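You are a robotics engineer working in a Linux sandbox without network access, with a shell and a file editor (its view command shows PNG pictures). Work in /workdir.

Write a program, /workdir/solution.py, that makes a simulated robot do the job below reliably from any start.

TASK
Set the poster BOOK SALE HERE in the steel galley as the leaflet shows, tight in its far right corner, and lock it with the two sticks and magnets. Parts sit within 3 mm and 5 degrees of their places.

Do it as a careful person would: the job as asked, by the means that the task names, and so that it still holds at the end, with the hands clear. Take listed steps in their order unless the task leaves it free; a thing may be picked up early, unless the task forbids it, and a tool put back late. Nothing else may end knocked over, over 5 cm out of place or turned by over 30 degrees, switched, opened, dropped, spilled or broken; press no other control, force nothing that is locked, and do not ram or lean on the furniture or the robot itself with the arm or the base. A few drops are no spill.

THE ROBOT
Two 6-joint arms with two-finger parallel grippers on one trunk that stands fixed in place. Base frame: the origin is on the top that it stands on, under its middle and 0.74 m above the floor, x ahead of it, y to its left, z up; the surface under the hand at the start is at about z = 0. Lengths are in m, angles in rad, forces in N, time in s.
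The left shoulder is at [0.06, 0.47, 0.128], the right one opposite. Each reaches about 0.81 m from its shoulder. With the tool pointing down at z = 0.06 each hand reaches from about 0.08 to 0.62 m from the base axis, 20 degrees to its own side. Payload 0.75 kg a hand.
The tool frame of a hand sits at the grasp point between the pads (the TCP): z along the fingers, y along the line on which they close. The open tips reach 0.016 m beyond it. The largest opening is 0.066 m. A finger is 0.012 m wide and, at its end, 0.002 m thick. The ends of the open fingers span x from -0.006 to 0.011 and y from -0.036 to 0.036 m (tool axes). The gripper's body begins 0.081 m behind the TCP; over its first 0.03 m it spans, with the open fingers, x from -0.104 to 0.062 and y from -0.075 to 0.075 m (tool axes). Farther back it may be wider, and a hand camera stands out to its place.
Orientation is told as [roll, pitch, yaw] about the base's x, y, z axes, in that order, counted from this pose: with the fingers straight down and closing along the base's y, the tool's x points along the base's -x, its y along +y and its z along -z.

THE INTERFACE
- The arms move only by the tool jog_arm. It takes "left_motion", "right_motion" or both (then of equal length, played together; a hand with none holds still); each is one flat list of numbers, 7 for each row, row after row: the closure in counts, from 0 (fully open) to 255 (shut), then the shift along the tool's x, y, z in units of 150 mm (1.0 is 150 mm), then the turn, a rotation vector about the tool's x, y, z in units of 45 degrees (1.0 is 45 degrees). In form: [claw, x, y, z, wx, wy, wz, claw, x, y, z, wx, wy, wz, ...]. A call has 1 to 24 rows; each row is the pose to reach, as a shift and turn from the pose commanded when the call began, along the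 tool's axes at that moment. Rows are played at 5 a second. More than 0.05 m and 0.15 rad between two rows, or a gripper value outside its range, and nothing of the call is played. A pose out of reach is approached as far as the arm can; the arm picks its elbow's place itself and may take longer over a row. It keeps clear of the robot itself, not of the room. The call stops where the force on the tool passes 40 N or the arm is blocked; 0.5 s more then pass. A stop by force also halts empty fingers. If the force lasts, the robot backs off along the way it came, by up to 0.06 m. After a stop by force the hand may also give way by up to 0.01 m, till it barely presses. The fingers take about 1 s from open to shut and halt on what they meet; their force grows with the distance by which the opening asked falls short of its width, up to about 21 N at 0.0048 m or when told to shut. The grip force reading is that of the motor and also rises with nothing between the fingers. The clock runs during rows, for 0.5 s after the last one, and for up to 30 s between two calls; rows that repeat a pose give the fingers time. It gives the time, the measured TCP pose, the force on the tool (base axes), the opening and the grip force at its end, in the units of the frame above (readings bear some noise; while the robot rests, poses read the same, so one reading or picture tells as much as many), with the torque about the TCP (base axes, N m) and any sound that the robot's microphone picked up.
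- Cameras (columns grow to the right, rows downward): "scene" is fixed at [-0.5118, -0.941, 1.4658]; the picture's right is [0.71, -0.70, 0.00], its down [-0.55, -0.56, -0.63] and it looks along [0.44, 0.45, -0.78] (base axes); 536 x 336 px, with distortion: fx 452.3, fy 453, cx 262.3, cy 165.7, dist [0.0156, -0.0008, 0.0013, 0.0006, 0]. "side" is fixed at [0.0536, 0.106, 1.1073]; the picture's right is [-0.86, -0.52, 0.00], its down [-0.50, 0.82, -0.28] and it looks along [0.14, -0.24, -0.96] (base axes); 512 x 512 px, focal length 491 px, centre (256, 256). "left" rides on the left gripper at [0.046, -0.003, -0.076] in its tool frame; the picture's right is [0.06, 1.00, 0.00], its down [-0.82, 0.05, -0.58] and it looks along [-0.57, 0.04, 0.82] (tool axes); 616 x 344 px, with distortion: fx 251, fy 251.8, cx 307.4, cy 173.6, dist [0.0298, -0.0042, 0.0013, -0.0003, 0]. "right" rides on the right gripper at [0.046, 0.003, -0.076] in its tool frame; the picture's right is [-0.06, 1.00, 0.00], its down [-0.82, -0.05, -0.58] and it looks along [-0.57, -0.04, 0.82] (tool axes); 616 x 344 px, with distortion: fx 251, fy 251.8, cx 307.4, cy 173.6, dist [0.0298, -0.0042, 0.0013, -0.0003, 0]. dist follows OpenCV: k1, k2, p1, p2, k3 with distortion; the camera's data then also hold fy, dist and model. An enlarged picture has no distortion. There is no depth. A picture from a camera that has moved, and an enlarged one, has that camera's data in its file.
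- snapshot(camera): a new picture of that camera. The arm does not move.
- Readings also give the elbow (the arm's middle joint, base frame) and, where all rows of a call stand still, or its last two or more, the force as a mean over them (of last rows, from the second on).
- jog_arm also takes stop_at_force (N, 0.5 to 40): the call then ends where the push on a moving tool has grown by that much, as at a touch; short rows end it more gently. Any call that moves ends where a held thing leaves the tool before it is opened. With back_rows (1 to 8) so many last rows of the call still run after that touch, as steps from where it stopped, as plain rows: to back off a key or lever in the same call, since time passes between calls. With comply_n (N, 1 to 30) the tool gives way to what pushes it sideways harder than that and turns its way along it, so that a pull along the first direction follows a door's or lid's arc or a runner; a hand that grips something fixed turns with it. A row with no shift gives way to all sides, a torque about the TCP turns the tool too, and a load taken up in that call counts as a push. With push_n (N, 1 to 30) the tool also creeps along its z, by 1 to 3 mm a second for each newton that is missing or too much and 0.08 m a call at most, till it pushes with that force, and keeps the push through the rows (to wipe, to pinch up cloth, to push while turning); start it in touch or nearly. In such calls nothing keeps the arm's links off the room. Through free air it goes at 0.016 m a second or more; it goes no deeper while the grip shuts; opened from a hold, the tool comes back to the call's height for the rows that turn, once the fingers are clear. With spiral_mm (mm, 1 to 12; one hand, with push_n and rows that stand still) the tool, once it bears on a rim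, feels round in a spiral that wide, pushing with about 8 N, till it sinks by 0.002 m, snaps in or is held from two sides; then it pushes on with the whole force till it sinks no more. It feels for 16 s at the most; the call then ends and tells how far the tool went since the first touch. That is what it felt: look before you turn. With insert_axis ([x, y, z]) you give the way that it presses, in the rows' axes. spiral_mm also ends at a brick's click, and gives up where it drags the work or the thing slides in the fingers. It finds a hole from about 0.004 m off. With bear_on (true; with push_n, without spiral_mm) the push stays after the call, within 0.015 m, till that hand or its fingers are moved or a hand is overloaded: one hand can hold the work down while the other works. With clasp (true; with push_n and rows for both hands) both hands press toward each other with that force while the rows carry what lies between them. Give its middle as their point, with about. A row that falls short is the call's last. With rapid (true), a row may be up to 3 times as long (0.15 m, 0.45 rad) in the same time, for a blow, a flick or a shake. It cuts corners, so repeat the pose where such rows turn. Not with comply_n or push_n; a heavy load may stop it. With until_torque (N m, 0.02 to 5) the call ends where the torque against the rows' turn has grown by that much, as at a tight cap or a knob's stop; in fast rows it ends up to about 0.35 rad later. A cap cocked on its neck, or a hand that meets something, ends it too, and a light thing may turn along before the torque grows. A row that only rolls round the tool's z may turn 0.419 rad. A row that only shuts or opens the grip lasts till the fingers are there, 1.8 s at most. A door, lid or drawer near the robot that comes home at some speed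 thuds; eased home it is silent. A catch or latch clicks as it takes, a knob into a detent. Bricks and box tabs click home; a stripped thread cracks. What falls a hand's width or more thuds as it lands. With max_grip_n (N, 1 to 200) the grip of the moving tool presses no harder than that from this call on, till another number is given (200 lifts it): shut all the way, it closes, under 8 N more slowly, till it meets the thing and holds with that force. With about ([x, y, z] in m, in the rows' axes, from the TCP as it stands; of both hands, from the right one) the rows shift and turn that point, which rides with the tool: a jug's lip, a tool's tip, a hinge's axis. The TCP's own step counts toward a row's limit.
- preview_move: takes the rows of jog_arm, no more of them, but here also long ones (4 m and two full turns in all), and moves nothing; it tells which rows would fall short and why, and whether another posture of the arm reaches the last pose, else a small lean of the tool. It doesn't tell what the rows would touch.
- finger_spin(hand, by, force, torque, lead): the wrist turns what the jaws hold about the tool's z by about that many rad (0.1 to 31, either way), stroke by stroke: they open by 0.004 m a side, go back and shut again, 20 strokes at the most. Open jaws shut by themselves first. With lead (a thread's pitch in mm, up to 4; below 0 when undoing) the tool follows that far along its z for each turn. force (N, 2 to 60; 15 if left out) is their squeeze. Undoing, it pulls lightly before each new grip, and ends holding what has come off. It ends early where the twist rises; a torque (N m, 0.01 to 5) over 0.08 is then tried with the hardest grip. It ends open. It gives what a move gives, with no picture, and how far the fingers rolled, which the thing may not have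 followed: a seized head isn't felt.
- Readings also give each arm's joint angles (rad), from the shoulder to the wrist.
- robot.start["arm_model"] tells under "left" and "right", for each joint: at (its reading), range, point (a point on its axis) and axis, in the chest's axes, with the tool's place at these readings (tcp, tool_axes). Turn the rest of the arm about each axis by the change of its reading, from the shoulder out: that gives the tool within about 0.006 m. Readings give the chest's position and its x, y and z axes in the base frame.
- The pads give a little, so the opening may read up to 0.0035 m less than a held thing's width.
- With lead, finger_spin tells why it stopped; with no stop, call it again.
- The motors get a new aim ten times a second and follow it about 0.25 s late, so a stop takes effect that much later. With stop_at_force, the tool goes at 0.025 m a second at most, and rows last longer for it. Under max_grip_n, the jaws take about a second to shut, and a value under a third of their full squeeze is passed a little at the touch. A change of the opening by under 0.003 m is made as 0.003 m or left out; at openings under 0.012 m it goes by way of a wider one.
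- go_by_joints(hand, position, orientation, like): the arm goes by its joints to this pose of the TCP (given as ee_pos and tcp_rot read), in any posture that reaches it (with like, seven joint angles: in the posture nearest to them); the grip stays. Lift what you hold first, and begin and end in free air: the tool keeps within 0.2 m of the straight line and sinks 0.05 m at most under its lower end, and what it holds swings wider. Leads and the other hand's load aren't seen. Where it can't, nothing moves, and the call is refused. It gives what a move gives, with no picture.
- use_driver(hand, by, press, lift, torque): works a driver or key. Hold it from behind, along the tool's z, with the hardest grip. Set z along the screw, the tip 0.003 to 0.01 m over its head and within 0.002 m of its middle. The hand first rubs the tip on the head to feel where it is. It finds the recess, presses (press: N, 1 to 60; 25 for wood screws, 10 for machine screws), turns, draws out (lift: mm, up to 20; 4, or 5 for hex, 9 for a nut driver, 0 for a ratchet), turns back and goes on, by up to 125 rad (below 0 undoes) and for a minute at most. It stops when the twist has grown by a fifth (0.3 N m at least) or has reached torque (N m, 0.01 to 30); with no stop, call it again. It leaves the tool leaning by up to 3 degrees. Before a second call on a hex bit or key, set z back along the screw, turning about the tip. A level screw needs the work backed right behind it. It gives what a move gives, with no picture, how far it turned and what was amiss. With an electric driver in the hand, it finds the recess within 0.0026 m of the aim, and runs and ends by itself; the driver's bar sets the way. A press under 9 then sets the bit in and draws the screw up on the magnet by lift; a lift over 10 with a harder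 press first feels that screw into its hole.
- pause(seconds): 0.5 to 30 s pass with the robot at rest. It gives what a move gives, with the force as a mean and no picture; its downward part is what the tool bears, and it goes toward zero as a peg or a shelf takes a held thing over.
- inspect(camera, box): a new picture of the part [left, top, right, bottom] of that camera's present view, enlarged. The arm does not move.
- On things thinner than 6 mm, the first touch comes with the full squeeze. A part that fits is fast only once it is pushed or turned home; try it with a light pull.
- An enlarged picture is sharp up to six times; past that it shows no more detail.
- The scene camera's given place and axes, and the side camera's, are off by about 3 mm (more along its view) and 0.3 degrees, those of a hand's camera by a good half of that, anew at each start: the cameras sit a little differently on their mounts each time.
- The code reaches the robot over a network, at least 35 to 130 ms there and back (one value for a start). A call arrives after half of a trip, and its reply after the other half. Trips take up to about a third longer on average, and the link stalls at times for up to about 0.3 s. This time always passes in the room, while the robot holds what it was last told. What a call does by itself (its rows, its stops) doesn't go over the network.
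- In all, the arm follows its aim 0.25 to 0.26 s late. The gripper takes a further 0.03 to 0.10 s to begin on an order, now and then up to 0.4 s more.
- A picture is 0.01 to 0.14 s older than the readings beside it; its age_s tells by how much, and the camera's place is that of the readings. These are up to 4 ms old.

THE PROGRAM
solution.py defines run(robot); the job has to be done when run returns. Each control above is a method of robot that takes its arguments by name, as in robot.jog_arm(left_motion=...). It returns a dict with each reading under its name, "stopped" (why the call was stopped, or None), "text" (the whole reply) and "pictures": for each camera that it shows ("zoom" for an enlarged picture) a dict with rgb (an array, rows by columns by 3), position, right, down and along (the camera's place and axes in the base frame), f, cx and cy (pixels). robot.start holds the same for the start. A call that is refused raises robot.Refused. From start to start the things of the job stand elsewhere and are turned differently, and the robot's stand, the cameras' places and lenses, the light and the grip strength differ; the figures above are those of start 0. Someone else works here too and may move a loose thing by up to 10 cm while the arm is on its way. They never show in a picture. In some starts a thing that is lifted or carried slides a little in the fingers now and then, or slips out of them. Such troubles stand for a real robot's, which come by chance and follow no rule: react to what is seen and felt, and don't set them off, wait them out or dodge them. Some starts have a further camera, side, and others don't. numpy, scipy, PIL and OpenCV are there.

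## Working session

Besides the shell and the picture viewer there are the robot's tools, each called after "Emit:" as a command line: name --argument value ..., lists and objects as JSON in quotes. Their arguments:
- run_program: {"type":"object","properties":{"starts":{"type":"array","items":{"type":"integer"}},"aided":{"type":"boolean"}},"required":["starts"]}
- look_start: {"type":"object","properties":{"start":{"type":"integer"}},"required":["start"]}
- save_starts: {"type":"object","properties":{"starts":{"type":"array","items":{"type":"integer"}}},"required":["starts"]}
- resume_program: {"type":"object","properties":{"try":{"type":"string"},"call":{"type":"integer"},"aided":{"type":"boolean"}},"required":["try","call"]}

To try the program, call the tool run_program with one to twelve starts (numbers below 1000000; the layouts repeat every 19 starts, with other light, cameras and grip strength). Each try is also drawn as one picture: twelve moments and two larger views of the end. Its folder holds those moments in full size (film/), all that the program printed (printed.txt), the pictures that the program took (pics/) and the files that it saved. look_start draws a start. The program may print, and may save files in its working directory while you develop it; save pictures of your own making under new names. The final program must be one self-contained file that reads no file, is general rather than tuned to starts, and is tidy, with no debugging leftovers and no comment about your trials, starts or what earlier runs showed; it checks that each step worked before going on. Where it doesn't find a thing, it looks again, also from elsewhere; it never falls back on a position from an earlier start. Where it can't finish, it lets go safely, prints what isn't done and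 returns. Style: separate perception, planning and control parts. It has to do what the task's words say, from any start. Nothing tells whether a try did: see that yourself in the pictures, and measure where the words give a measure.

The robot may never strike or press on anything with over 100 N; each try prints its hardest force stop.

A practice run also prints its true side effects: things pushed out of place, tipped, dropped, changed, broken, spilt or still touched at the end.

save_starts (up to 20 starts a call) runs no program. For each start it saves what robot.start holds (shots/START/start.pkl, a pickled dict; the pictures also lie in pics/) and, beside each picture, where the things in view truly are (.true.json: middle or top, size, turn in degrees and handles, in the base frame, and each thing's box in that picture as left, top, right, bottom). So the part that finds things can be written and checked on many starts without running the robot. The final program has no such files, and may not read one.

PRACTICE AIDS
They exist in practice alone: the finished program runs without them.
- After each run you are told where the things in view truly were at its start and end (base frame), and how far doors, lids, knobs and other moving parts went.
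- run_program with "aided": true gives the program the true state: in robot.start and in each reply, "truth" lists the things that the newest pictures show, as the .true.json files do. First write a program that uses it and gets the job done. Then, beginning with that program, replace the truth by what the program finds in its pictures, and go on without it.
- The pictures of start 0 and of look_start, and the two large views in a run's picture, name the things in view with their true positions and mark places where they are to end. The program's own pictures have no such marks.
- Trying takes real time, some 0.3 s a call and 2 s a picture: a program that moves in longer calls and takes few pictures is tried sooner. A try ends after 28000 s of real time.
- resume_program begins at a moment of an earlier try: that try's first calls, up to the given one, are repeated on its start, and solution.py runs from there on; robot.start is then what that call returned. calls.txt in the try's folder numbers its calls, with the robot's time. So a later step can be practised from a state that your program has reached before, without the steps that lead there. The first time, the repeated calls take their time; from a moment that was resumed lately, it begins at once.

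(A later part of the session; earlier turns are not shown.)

Emit:
run_program --starts '[111,112,113,114,115,116,117,118,119,120,121,122]'

```text
start 111: the program ran to its end; ended at 1177 s after 631 calls; force stops 0; side effects: none; picture: runs/025_start111/film.png
truly, at the start (base frame, m): letter b block middle [0.175, -0.393, 0.012], turned 140.0 degrees; letter o block middle [0.169, 0.299, 0.012], turned 78.0 degrees; letter o block middle [0.441, -0.403, 0.021], turned 88.0 degrees; letter k block middle [0.238, 0.14, 0.021], turned 177.0 degrees; thin spacing strip middle [0.511, 0.272, 0.017], turned -160.0 degrees; letter s block middle [0.266, -0.347, 0.021], turned -97.0 degrees; letter a block middle [0.486, -0.036, 0.021], turned 76.0 degrees; letter l block middle [0.356, 0.086, 0.021], turned 3.0 degrees; letter e block middle [0.173, 0.086, 0.012], turned -83.0 degrees; thin spacing strip middle [0.481, 0.101, 0.017], turned -100.0 degrees; letter h block middle [0.391, 0.33, 0.021], turned 12.0 degrees; letter e block middle [0.189, -0.115, 0.016], turned -155.0 degrees; letter r block middle [0.179, -0.295, 0.012], turned 175.0 degrees; letter e block middle [0.362, -0.526, 0.017], turned -23.0 degrees; long side stick middle [0.425, -0.297, 0.017], turned -92.0 degrees; short foot stick middle [0.487, -0.267, 0.017], turned 74.0 degrees
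truly, at the end (base frame, m): letter b block middle [0.419, -0.165, 0.025], turned -90.0 degrees; letter o block middle [0.419, -0.105, 0.025], turned -90.0 degrees; letter o block middle [0.419, -0.135, 0.025], turned -90.0 degrees; letter k block middle [0.419, -0.075, 0.025], turned -90.0 degrees; thin spacing strip middle [0.394, -0.12, 0.021], turned -90.0 degrees; letter s block middle [0.369, -0.165, 0.025], turned -90.0 degrees; letter a block middle [0.369, -0.135, 0.025], turned -90.0 degrees; letter l block middle [0.369, -0.105, 0.025], turned -90.0 degrees; letter e block middle [0.319, -0.075, 0.025], turned -90.0 degrees; thin spacing strip middle [0.344, -0.12, 0.021], turned -90.0 degrees; letter h block middle [0.319, -0.165, 0.025], turned -90.0 degrees; letter e block middle [0.369, -0.075, 0.025], turned -90.0 degrees; letter r block middle [0.319, -0.105, 0.025], turned -90.0 degrees; letter e block middle [0.319, -0.135, 0.025], turned -90.0 degrees; long side stick middle [0.369, -0.05, 0.021], turned 0.0 degrees; short foot stick middle [0.288, -0.121, 0.021], turned 90.0 degrees
The poster is set and locked.
wall 2431 cpu 85 calls 631 pics 150 MB 160

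start 112: the program ran to its end; ended at 1128 s after 604 calls; force stops 0; side effects: none; picture: runs/025_start112/film.png
truly, at the start (base frame, m): letter b block middle [0.174, -0.334, 0.012], turned -10.0 degrees; letter o block middle [0.166, 0.363, 0.012], turned 101.0 degrees; letter o block middle [0.388, -0.348, 0.021], turned -88.0 degrees; letter k block middle [0.175, 0.21, 0.012], turned 53.0 degrees; thin spacing strip middle [0.517, 0.138, 0.016], turned -35.0 degrees; letter s block middle [0.255, -0.254, 0.021], turned -90.0 degrees; letter a block middle [0.333, 0.393, 0.019], turned -52.0 degrees; letter l block middle [0.367, 0.276, 0.021], turned -32.0 degrees; letter e block middle [0.186, 0.128, 0.016], turned -106.0 degrees; thin spacing strip middle [0.494, -0.015, 0.017], turned 72.0 degrees; letter h block middle [0.387, 0.111, 0.021], turned -84.0 degrees; letter e block middle [0.254, -0.397, 0.021], turned -38.0 degrees; letter r block middle [0.175, -0.19, 0.012], turned 115.0 degrees; letter e block middle [0.443, -0.401, 0.021], turned -7.0 degrees; long side stick middle [0.405, -0.245, 0.017], turned -90.0 degrees; short foot stick middle [0.481, -0.157, 0.017], turned 75.0 degrees
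truly, at the end (base frame, m): letter b block middle [0.419, -0.116, 0.025], turned -90.0 degrees; letter o block middle [0.419, -0.056, 0.025], turned -90.0 degrees; letter o block middle [0.419, -0.086, 0.025], turned -90.0 degrees; letter k block middle [0.42, -0.026, 0.025], turned -90.0 degrees; thin spacing strip middle [0.344, -0.071, 0.021], turned -90.0 degrees; letter s block middle [0.369, -0.116, 0.025], turned -90.0 degrees; letter a block middle [0.369, -0.086, 0.025], turned -90.0 degrees; letter l block middle [0.369, -0.056, 0.025], turned -90.0 degrees; letter e block middle [0.32, -0.026, 0.025], turned -90.0 degrees; thin spacing strip middle [0.394, -0.071, 0.021], turned 90.0 degrees; letter h block middle [0.319, -0.116, 0.025], turned -90.0 degrees; letter e block middle [0.319, -0.086, 0.025], turned -90.0 degrees; letter r block middle [0.319, -0.056, 0.025], turned -90.0 degrees; letter e block middle [0.37, -0.026, 0.025], turned -90.0 degrees; long side stick middle [0.37, -0.001, 0.021], turned 0.0 degrees; short foot stick middle [0.288, -0.07, 0.021], turned 90.0 degrees
The poster is set and locked.
wall 2326 cpu 82 calls 604 pics 143 MB 158

start 113: the program ran to its end; ended at 1443 s after 776 calls; force stops 1, the hardest at 40 N; side effects: none; picture: runs/025_start113/film.png
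truly, at the start (base frame, m): letter b block middle [0.168, -0.315, 0.012], turned -111.0 degrees; letter o block middle [0.277, 0.348, 0.021], turned -8.0 degrees; letter o block middle [0.358, -0.267, 0.021], turned 107.0 degrees; letter k block middle [0.056, 0.092, 0.012], turned 118.0 degrees; thin spacing strip middle [0.405, 0.165, 0.017], turned -90.0 degrees; letter s block middle [0.192, -0.235, 0.012], turned -6.0 degrees; letter a block middle [0.488, 0.001, 0.021], turned 139.0 degrees; letter l block middle [0.495, 0.293, 0.021], turned -162.0 degrees; letter e block middle [0.182, 0.02, 0.012], turned 146.0 degrees; thin spacing strip middle [0.499, 0.155, 0.017], turned 62.0 degrees; letter h block middle [0.333, 0.121, 0.021], turned -86.0 degrees; letter e block middle [0.132, -0.08, 0.012], turned 50.0 degrees; letter r block middle [0.255, -0.191, 0.021], turned -88.0 degrees; letter e block middle [0.395, -0.365, 0.021], turned 37.0 degrees; long side stick middle [0.405, -0.245, 0.017], turned -90.0 degrees; short foot stick middle [0.48, -0.339, 0.017], turned -69.0 degrees
truly, at the end (base frame, m): letter b block middle [0.419, -0.117, 0.025], turned -90.0 degrees; letter o block middle [0.419, -0.057, 0.025], turned 90.0 degrees; letter o block middle [0.419, -0.087, 0.025], turned -90.0 degrees; letter k block middle [0.419, -0.027, 0.025], turned -90.0 degrees; thin spacing strip middle [0.394, -0.072, 0.021], turned -90.0 degrees; letter s block middle [0.369, -0.117, 0.025], turned -90.0 degrees; letter a block middle [0.369, -0.087, 0.025], turned -90.0 degrees; letter l block middle [0.369, -0.057, 0.025], turned -90.0 degrees; letter e block middle [0.319, -0.087, 0.025], turned -90.0 degrees; thin spacing strip middle [0.344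, -0.072, 0.021], turned 90.0 degrees; letter h block middle [0.319, -0.117, 0.025], turned -90.0 degrees; letter e block middle [0.369, -0.027, 0.025], turned -90.0 degrees; letter r block middle [0.319, -0.057, 0.025], turned -90.0 degrees; letter e block middle [0.319, -0.027, 0.025], turned -90.0 degrees; long side stick middle [0.37, -0.002, 0.021], turned 0.0 degrees; short foot stick middle [0.287, -0.073, 0.021], turned -90.0 degrees
Setback: stopped in row 6 (right hand): the held thing left the tool; the commanded pose is now the measured one
Setback: stopped in row 4 (left hand): the force on the tool passed its limit at 40 N (the readings are from after the stop); the commanded pose is now the measured one
The poster is set and locked.
wall 3085 cpu 96 calls 776 pics 175 MB 159

start 114: the program ran to its end; ended at 1162 s after 645 calls; force stops 0; side effects: none; picture: runs/025_start114/film.png
truly, at the start (base frame, m): letter b block middle [0.214, -0.514, 0.018], turned -48.0 degrees; letter o block middle [0.165, 0.277, 0.012], turned -160.0 degrees; letter o block middle [0.486, -0.431, 0.021], turned 97.0 degrees; letter k block middle [0.255, 0.134, 0.021], turned -93.0 degrees; thin spacing strip middle [0.492, 0.001, 0.017], turned -72.0 degrees; letter s block middle [0.17, -0.23, 0.012], turned 46.0 degrees; letter a block middle [0.397, 0.342, 0.019], turned -168.0 degrees; letter l block middle [0.316, 0.163, 0.021], turned -116.0 degrees; letter e block middle [0.176, 0.031, 0.012], turned -133.0 degrees; thin spacing strip middle [0.449, 0.177, 0.017], turned -172.0 degrees; letter h block middle [0.496, 0.228, 0.021], turned 149.0 degrees; letter e block middle [0.229, -0.432, 0.021], turned -124.0 degrees; letter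 r block middle [0.236, -0.23, 0.021], turned 49.0 degrees; letter e block middle [0.379, -0.514, 0.018], turned 84.0 degrees; long side stick middle [0.405, -0.295, 0.017], turned -90.0 degrees; short foot stick middle [0.492, -0.257, 0.017], turned -89.0 degrees
truly, at the end (base frame, m): letter b block middle [0.419, -0.165, 0.025], turned -90.0 degrees; letter o block middle [0.419, -0.105, 0.025], turned 90.0 degrees; letter o block middle [0.419, -0.135, 0.025], turned -90.0 degrees; letter k block middle [0.419, -0.075, 0.025], turned -90.0 degrees; thin spacing strip middle [0.344, -0.121, 0.021], turned -90.0 degrees; letter s block middle [0.369, -0.165, 0.025], turned -90.0 degrees; letter a block middle [0.369, -0.135, 0.025], turned -90.0 degrees; letter l block middle [0.369, -0.105, 0.025], turned -90.0 degrees; letter e block middle [0.369, -0.075, 0.025], turned -90.0 degrees; thin spacing strip middle [0.394, -0.12, 0.021], turned -90.0 degrees; letter h block middle [0.319, -0.166, 0.025], turned -90.0 degrees; letter e block middle [0.319, -0.076, 0.025], turned -90.0 degrees; letter r block middle [0.319, -0.106, 0.025], turned -90.0 degrees; letter e block middle [0.319, -0.136, 0.025], turned -90.0 degrees; long side stick middle [0.37, -0.05, 0.021], turned -180.0 degrees; short foot stick middle [0.288, -0.121, 0.021], turned -90.0 degrees
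The poster is set and locked.
wall 2397 cpu 90 calls 645 pics 153 MB 159

start 115: the program ran to its end; ended at 1184 s after 624 calls; force stops 0; side effects: none; picture: runs/025_start115/film.png
truly, at the start (base frame, m): letter b block middle [0.137, -0.113, 0.012], turned 33.0 degrees; letter o block middle [0.166, 0.276, 0.012], turned 139.0 degrees; letter o block middle [0.339, -0.396, 0.021], turned -25.0 degrees; letter k block middle [0.199, 0.375, 0.018], turned 41.0 degrees; thin spacing strip middle [0.405, 0.165, 0.017], turned -90.0 degrees; letter s block middle [0.256, -0.238, 0.021], turned 22.0 degrees; letter a block middle [0.336, 0.212, 0.021], turned 45.0 degrees; letter l block middle [0.365, 0.36, 0.021], turned -50.0 degrees; letter e block middle [0.238, 0.135, 0.021], turned 75.0 degrees; thin spacing strip middle [0.5, 0.151, 0.017], turned -99.0 degrees; letter h block middle [0.357, 0.273, 0.021], turned 7.0 degrees; letter e block middle [0.186, -0.317, 0.016], turned -107.0 degrees; letter r block middle [0.271, -0.171, 0.021], turned 103.0 degrees; letter e block middle [0.427, -0.416, 0.021], turned 171.0 degrees; long side stick middle [0.405, -0.245, 0.017], turned -90.0 degrees; short foot stick middle [0.46, -0.245, 0.017], turned -90.0 degrees
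truly, at the end (base frame, m): letter b block middle [0.418, -0.116, 0.025], turned -90.0 degrees; letter o block middle [0.418, -0.056, 0.025], turned -90.0 degrees; letter o block middle [0.418, -0.086, 0.025], turned 90.0 degrees; letter k block middle [0.418, -0.026, 0.025], turned -90.0 degrees; thin spacing strip middle [0.393, -0.071, 0.021], turned -90.0 degrees; letter s block middle [0.368, -0.116, 0.025], turned -90.0 degrees; letter a block middle [0.368, -0.086, 0.025], turned -90.0 degrees; letter l block middle [0.368, -0.056, 0.025], turned -90.0 degrees; letter e block middle [0.318, -0.027, 0.025], turned -90.0 degrees; thin spacing strip middle [0.343, -0.071, 0.021], turned -90.0 degrees; letter h block middle [0.318, -0.117, 0.025], turned -90.0 degrees; letter e block middle [0.368, -0.026, 0.025], turned -90.0 degrees; letter r block middle [0.318, -0.057, 0.025], turned -90.0 degrees; letter e block middle [0.318, -0.087, 0.025], turned -90.0 degrees; long side stick middle [0.369, -0.001, 0.021], turned 0.0 degrees; short foot stick middle [0.287, -0.072, 0.021], turned -90.0 degrees
The poster is set and locked.
wall 2429 cpu 78 calls 624 pics 142 MB 158

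start 116: the program ran to its end; ended at 1290 s after 680 calls; force stops 1, the hardest at 40 N; side effects: none; picture: runs/025_start116/film.png
truly, at the start (base frame, m): letter b block middle [0.215, -0.276, 0.021], turned 24.0 degrees; letter o block middle [0.217, 0.417, 0.021], turned -180.0 degrees; letter o block middle [0.358, -0.211, 0.021], turned 77.0 degrees; letter k block middle [0.089, 0.213, 0.012], turned 133.0 degrees; thin spacing strip middle [0.383, 0.352, 0.017], turned -160.0 degrees; letter s block middle [0.275, -0.147, 0.021], turned 30.0 degrees; letter a block middle [0.508, 0.233, 0.021], turned 87.0 degrees; letter l block middle [0.514, 0.17, 0.02], turned 123.0 degrees; letter e block middle [0.254, 0.203, 0.021], turned -113.0 degrees; thin spacing strip middle [0.44, 0.433, 0.017], turned 176.0 degrees; letter h block middle [0.325, 0.478, 0.021], turned 91.0 degrees; letter e block middle [0.163, 0.076, 0.012], turned -144.0 degrees; letter r block middle [0.195, -0.101, 0.017], turned 127.0 degrees; letter e block middle [0.463, -0.349, 0.021], turned 154.0 degrees; long side stick middle [0.405, -0.145, 0.017], turned -90.0 degrees; short foot stick middle [0.46, -0.131, 0.017], turned -111.0 degrees
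truly, at the end (base frame, m): letter b block middle [0.418, -0.015, 0.025], turned -90.0 degrees; letter o block middle [0.418, 0.015, 0.025], turned -90.0 degrees; letter o block middle [0.418, 0.045, 0.025], turned 90.0 degrees; letter k block middle [0.418, 0.075, 0.025], turned -90.0 degrees; thin spacing strip middle [0.393, 0.03, 0.021], turned 90.0 degrees; letter s block middle [0.368, -0.015, 0.025], turned -90.0 degrees; letter a block middle [0.368, 0.015, 0.025], turned -90.0 degrees; letter l block middle [0.368, 0.045, 0.025], turned -90.0 degrees; letter e block middle [0.368, 0.075, 0.025], turned -90.0 degrees; thin spacing strip middle [0.343, 0.03, 0.021], turned 90.0 degrees; letter h block middle [0.318, -0.015, 0.025], turned -90.0 degrees; letter e block middle [0.318, 0.015, 0.025], turned -90.0 degrees; letter r block middle [0.318, 0.045, 0.025], turned -90.0 degrees; letter e block middle [0.318, 0.075, 0.025], turned -90.0 degrees; long side stick middle [0.369, 0.1, 0.021], turned 180.0 degrees; short foot stick middle [0.287, 0.03, 0.021], turned -90.0 degrees
Setback: stopped in row 5 (left hand): the force on the tool passed its limit at 40 N (the readings are from after the stop); the commanded pose is now the measured one
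The poster is set and locked.
wall 2639 cpu 90 calls 680 pics 159 MB 158

start 117: the program ran to its end; ended at 1225 s after 675 calls; force stops 0; side effects: none; picture: runs/025_start117/film.png
truly, at the start (base frame, m): letter b block middle [0.218, -0.307, 0.021], turned 18.0 degrees; letter o block middle [0.217, 0.395, 0.017], turned 93.0 degrees; letter o block middle [0.312, -0.283, 0.021], turned 89.0 degrees; letter k block middle [0.146, -0.087, 0.012], turned 52.0 degrees; thin spacing strip middle [0.481, 0.02, 0.017], turned 79.0 degrees; letter s block middle [0.255, -0.254, 0.021], turned -90.0 degrees; letter a block middle [0.322, 0.347, 0.021], turned -167.0 degrees; letter l block middle [0.386, 0.342, 0.021], turned -170.0 degrees; letter e block middle [0.282, 0.113, 0.021], turned -21.0 degrees; thin spacing strip middle [0.505, 0.344, 0.017], turned -51.0 degrees; letter h block middle [0.5, 0.124, 0.021], turned 88.0 degrees; letter e block middle [0.127, -0.191, 0.012], turned 172.0 degrees; letter r block middle [0.218, -0.193, 0.021], turned 19.0 degrees; letter e block middle [0.346, -0.35, 0.021], turned -79.0 degrees; long side stick middle [0.385, -0.219, 0.017], turned -93.0 degrees; short foot stick middle [0.468, -0.334, 0.017], turned -101.0 degrees
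truly, at the end (base frame, m): letter b block middle [0.419, -0.116, 0.025], turned -90.0 degrees; letter o block middle [0.418, -0.056, 0.025], turned 90.0 degrees; letter o block middle [0.418, -0.086, 0.025], turned 90.0 degrees; letter k block middle [0.418, -0.026, 0.025], turned -90.0 degrees; thin spacing strip middle [0.393, -0.071, 0.021], turned 90.0 degrees; letter s block middle [0.369, -0.116, 0.025], turned -90.0 degrees; letter a block middle [0.369, -0.086, 0.025], turned -90.0 degrees; letter l block middle [0.368, -0.056, 0.025], turned -90.0 degrees; letter e block middle [0.318, -0.027, 0.025], turned -90.0 degrees; thin spacing strip middle [0.343, -0.072, 0.021], turned 90.0 degrees; letter h block middle [0.319, -0.117, 0.025], turned -90.0 degrees; letter e block middle [0.368, -0.026, 0.025], turned -90.0 degrees; letter r block middle [0.318, -0.057, 0.025], turned -90.0 degrees; letter e block middle [0.319, -0.087, 0.025], turned -90.0 degrees; long side stick middle [0.369, -0.001, 0.021], turned 0.0 degrees; short foot stick middle [0.287, -0.073, 0.021], turned -90.0 degrees
The poster is set and locked.
wall 2517 cpu 97 calls 675 pics 158 MB 158

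start 118: the program ran to its end; ended at 1273 s after 672 calls; force stops 1, the hardest at 40 N; side effects: none; picture: runs/025_start118/film.png
truly, at the start (base frame, m): letter b block middle [0.26, -0.4, 0.021], turned 9.0 degrees; letter o block middle [0.171, 0.363, 0.012], turned -54.0 degrees; letter o block middle [0.333, -0.254, 0.021], turned -88.0 degrees; letter k block middle [0.248, 0.313, 0.021], turned 173.0 degrees; thin spacing strip middle [0.516, 0.235, 0.016], turned 131.0 degrees; letter s block middle [0.255, -0.254, 0.021], turned -90.0 degrees; letter a block middle [0.506, 0.104, 0.021], turned 120.0 degrees; letter l block middle [0.324, 0.302, 0.021], turned -153.0 degrees; letter e block middle [0.176, 0.006, 0.012], turned -16.0 degrees; thin spacing strip middle [0.468, 0.336, 0.017], turned -173.0 degrees; letter h block middle [0.317, 0.198, 0.021], turned 77.0 degrees; letter e block middle [0.166, -0.285, 0.012], turned -174.0 degrees; letter r block middle [0.213, -0.2, 0.021], turned -3.0 degrees; letter e block middle [0.308, -0.339, 0.021], turned -2.0 degrees; long side stick middle [0.405, -0.245, 0.017], turned -90.0 degrees; short foot stick middle [0.492, -0.276, 0.017], turned 89.0 degrees
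truly, at the end (base frame, m): letter b block middle [0.419, -0.116, 0.025], turned -90.0 degrees; letter o block middle [0.418, -0.056, 0.025], turned 90.0 degrees; letter o block middle [0.418, -0.086, 0.025], turned 90.0 degrees; letter k block middle [0.418, -0.026, 0.025], turned -90.0 degrees; thin spacing strip middle [0.393, -0.071, 0.021], turned 90.0 degrees; letter s block middle [0.369, -0.116, 0.025], turned -90.0 degrees; letter a block middle [0.368, -0.086, 0.025], turned -90.0 degrees; letter l block middle [0.368, -0.056, 0.025], turned -90.0 degrees; letter e block middle [0.368, -0.026, 0.025], turned -90.0 degrees; thin spacing strip middle [0.343, -0.071, 0.021], turned 90.0 degrees; letter h block middle [0.319, -0.116, 0.025], turned -90.0 degrees; letter e block middle [0.318, -0.086, 0.025], turned -90.0 degrees; letter r block middle [0.318, -0.056, 0.025], turned -90.0 degrees; letter e block middle [0.318, -0.026, 0.025], turned -90.0 degrees; long side stick middle [0.368, -0.001, 0.021], turned 0.0 degrees; short foot stick middle [0.287, -0.072, 0.021], turned 90.0 degrees
Setback: stopped in row 5 (left hand): the force on the tool passed its limit at 40 N (the readings are from after the stop); the commanded pose is now the measured one
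The poster is set and locked.
wall 2737 cpu 81 calls 672 pics 156 MB 160

start 119: the program ran to its end; ended at 1184 s after 604 calls; force stops 0; side effects: none; picture: runs/025_start119/film.png
truly, at the start (base frame, m): letter b block middle [0.114, -0.089, 0.012], turned 161.0 degrees; letter o block middle [0.286, 0.481, 0.021], turned 119.0 degrees; letter o block middle [0.304, -0.285, 0.021], turned -20.0 degrees; letter k block middle [0.276, 0.401, 0.021], turned -111.0 degrees; thin spacing strip middle [0.499, 0.141, 0.017], turned 56.0 degrees; letter s block middle [0.242, -0.17, 0.021], turned -163.0 degrees; letter a block middle [0.291, 0.26, 0.021], turned -172.0 degrees; letter l block middle [0.372, 0.378, 0.021], turned 47.0 degrees; letter e block middle [0.174, 0.211, 0.012], turned 120.0 degrees; thin spacing strip middle [0.482, 0.3, 0.017], turned 34.0 degrees; letter h block middle [0.369, 0.454, 0.021], turned -133.0 degrees; letter e block middle [0.17, -0.279, 0.012], turned 2.0 degrees; letter r block middle [0.255, -0.091, 0.021], turned -88.0 degrees; letter e block middle [0.298, -0.365, 0.018], turned 158.0 degrees; long side stick middle [0.405, -0.145, 0.017], turned -90.0 degrees; short foot stick middle [0.477, -0.185, 0.017], turned -87.0 degrees
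truly, at the end (base frame, m): letter b block middle [0.419, -0.015, 0.025], turned -90.0 degrees; letter o block middle [0.419, 0.015, 0.025], turned -90.0 degrees; letter o block middle [0.418, 0.045, 0.025], turned 90.0 degrees; letter k block middle [0.418, 0.075, 0.025], turned -90.0 degrees; thin spacing strip middle [0.343, 0.029, 0.021], turned 90.0 degrees; letter s block middle [0.369, -0.016, 0.025], turned -90.0 degrees; letter a block middle [0.369, 0.014, 0.025], turned -90.0 degrees; letter l block middle [0.368, 0.044, 0.025], turned -90.0 degrees; letter e block middle [0.368, 0.074, 0.025], turned -90.0 degrees; thin spacing strip middle [0.393, 0.03, 0.021], turned -90.0 degrees; letter h block middle [0.319, -0.016, 0.025], turned -90.0 degrees; letter e block middle [0.318, 0.014, 0.025], turned -90.0 degrees; letter r block middle [0.318, 0.044, 0.025], turned -90.0 degrees; letter e block middle [0.318, 0.074, 0.025], turned -90.0 degrees; long side stick middle [0.369, 0.099, 0.021], turned -180.0 degrees; short foot stick middle [0.287, 0.028, 0.021], turned -90.0 degrees
The poster is set and locked.
wall 2415 cpu 84 calls 604 pics 144 MB 159

start 120: the program ran to its end; ended at 1219 s after 642 calls; force stops 0; side effects: none; picture: runs/025_start120/film.png
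truly, at the start (base frame, m): letter b block middle [0.279, -0.43, 0.021], turned -35.0 degrees; letter o block middle [0.212, 0.175, 0.021], turned 12.0 degrees; letter o block middle [0.344, -0.405, 0.021], turned -26.0 degrees; letter k block middle [0.174, 0.384, 0.012], turned -65.0 degrees; thin spacing strip middle [0.355, 0.171, 0.017], turned 25.0 degrees; letter s block middle [0.236, -0.245, 0.021], turned 115.0 degrees; letter a block middle [0.304, 0.38, 0.021], turned 8.0 degrees; letter l block middle [0.385, 0.282, 0.021], turned -58.0 degrees; letter e block middle [0.173, 0.06, 0.012], turned -125.0 degrees; thin spacing strip middle [0.5, 0.11, 0.017], turned -5.0 degrees; letter h block middle [0.506, 0.163, 0.021], turned 110.0 degrees; letter e block middle [0.212, -0.382, 0.021], turned -176.0 degrees; letter r block middle [0.172, -0.25, 0.012], turned -116.0 degrees; letter e block middle [0.326, -0.277, 0.021], turned 84.0 degrees; long side stick middle [0.405, -0.245, 0.017], turned -90.0 degrees; short foot stick middle [0.453, -0.268, 0.017], turned 96.0 degrees
truly, at the end (base frame, m): letter b block middle [0.418, -0.117, 0.025], turned -90.0 degrees; letter o block middle [0.418, -0.057, 0.025], turned 90.0 degrees; letter o block middle [0.418, -0.087, 0.025], turned 90.0 degrees; letter k block middle [0.418, -0.027, 0.025], turned -90.0 degrees; thin spacing strip middle [0.393, -0.072, 0.021], turned -90.0 degrees; letter s block middle [0.368, -0.117, 0.025], turned -90.0 degrees; letter a block middle [0.368, -0.087, 0.025], turned -90.0 degrees; letter l block middle [0.368, -0.057, 0.025], turned -90.0 degrees; letter e block middle [0.318, -0.027, 0.025], turned -90.0 degrees; thin spacing strip middle [0.343, -0.072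, 0.021], turned -90.0 degrees; letter h block middle [0.318, -0.117, 0.025], turned -90.0 degrees; letter e block middle [0.318, -0.087, 0.025], turned -90.0 degrees; letter r block middle [0.318, -0.057, 0.025], turned -90.0 degrees; letter e block middle [0.368, -0.027, 0.025], turned -90.0 degrees; long side stick middle [0.368, -0.002, 0.021], turned 0.0 degrees; short foot stick middle [0.287, -0.071, 0.021], turned -90.0 degrees
The poster is set and locked.
wall 2437 cpu 84 calls 642 pics 150 MB 160

start 121: the program ran to its end; ended at 1210 s after 644 calls; force stops 0; side effects: none; picture: runs/025_start121/film.png
truly, at the start (base frame, m): letter b block middle [0.169, -0.361, 0.012], turned 51.0 degrees; letter o block middle [0.244, 0.443, 0.021], turned 12.0 degrees; letter o block middle [0.333, -0.154, 0.021], turned -88.0 degrees; letter k block middle [0.14, 0.083, 0.012], turned 165.0 degrees; thin spacing strip middle [0.49, 0.047, 0.017], turned -105.0 degrees; letter s block middle [0.248, -0.196, 0.021], turned 2.0 degrees; letter a block middle [0.4, 0.294, 0.021], turned -20.0 degrees; letter l block middle [0.379, 0.385, 0.021], turned -112.0 degrees; letter e block middle [0.193, 0.245, 0.017], turned 52.0 degrees; thin spacing strip middle [0.518, 0.283, 0.016], turned 129.0 degrees; letter h block middle [0.508, 0.383, 0.021], turned -77.0 degrees; letter e block middle [0.184, -0.247, 0.012], turned -26.0 degrees; letter r block middle [0.199, -0.099, 0.018], turned 149.0 degrees; letter e block middle [0.371, -0.304, 0.021], turned -122.0 degrees; long side stick middle [0.405, -0.145, 0.017], turned -90.0 degrees; short foot stick middle [0.46, -0.145, 0.017], turned -90.0 degrees
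truly, at the end (base frame, m): letter b block middle [0.419, -0.016, 0.025], turned -90.0 degrees; letter o block middle [0.419, 0.014, 0.025], turned 90.0 degrees; letter o block middle [0.419, 0.044, 0.025], turned -90.0 degrees; letter k block middle [0.418, 0.074, 0.025], turned -90.0 degrees; thin spacing strip middle [0.344, 0.029, 0.021], turned -90.0 degrees; letter s block middle [0.369, -0.016, 0.025], turned -90.0 degrees; letter a block middle [0.369, 0.014, 0.025], turned -90.0 degrees; letter l block middle [0.369, 0.044, 0.025], turned -90.0 degrees; letter e block middle [0.369, 0.074, 0.025], turned -90.0 degrees; thin spacing strip middle [0.394, 0.029, 0.021], turned 90.0 degrees; letter h block middle [0.319, -0.016, 0.025], turned -90.0 degrees; letter e block middle [0.319, 0.074, 0.025], turned -90.0 degrees; letter r block middle [0.319, 0.044, 0.025], turned -90.0 degrees; letter e block middle [0.319, 0.014, 0.025], turned -90.0 degrees; long side stick middle [0.369, 0.099, 0.021], turned -180.0 degrees; short foot stick middle [0.288, 0.028, 0.021], turned -90.0 degrees
The poster is set and locked.
wall 2389 cpu 84 calls 644 pics 156 MB 159

start 122: the program ran to its end; ended at 1220 s after 632 calls; force stops 0; side effects: none; picture: runs/025_start122/film.png
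truly, at the start (base frame, m): letter b block middle [0.169, -0.297, 0.012], turned 39.0 degrees; letter o block middle [0.222, 0.458, 0.021], turned -6.0 degrees; letter o block middle [0.333, -0.154, 0.021], turned -88.0 degrees; letter k block middle [0.286, 0.269, 0.021], turned 138.0 degrees; thin spacing strip middle [0.521, 0.213, 0.008], turned -89.0 degrees; letter s block middle [0.255, -0.154, 0.021], turned -90.0 degrees; letter a block middle [0.386, 0.404, 0.021], turned 71.0 degrees; letter l block middle [0.423, 0.225, 0.021], turned 151.0 degrees; letter e block middle [0.169, 0.128, 0.012], turned -143.0 degrees; thin spacing strip middle [0.379, 0.462, 0.017], turned -168.0 degrees; letter h block middle [0.493, 0.436, 0.021], turned 107.0 degrees; letter e block middle [0.228, -0.23, 0.021], turned -21.0 degrees; letter r block middle [0.172, -0.111, 0.012], turned 96.0 degrees; letter e block middle [0.333, -0.259, 0.021], turned 22.0 degrees; long side stick middle [0.405, -0.145, 0.017], turned -90.0 degrees; short foot stick middle [0.445, -0.121, 0.017], turned 86.0 degrees
truly, at the end (base frame, m): letter b block middle [0.419, -0.016, 0.025], turned -90.0 degrees; letter o block middle [0.419, 0.014, 0.025], turned 90.0 degrees; letter o block middle [0.419, 0.044, 0.025], turned -90.0 degrees; letter k block middle [0.419, 0.074, 0.025], turned -90.0 degrees; thin spacing strip middle [0.344, 0.029, 0.021], turned -90.0 degrees; letter s block middle [0.369, -0.016, 0.025], turned -90.0 degrees; letter a block middle [0.369, 0.014, 0.025], turned -90.0 degrees; letter l block middle [0.369, 0.044, 0.025], turned -90.0 degrees; letter e block middle [0.369, 0.074, 0.025], turned -90.0 degrees; thin spacing strip middle [0.394, 0.029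, 0.021], turned 90.0 degrees; letter h block middle [0.319, -0.016, 0.025], turned -90.0 degrees; letter e block middle [0.319, 0.074, 0.025], turned -90.0 degrees; letter r block middle [0.319, 0.044, 0.025], turned -90.0 degrees; letter e block middle [0.319, 0.014, 0.025], turned -90.0 degrees; long side stick middle [0.37, 0.099, 0.021], turned 0.0 degrees; short foot stick middle [0.288, 0.028, 0.021], turned 90.0 degrees
The poster is set and locked.
wall 2447 cpu 89 calls 632 pics 149 MB 159
```

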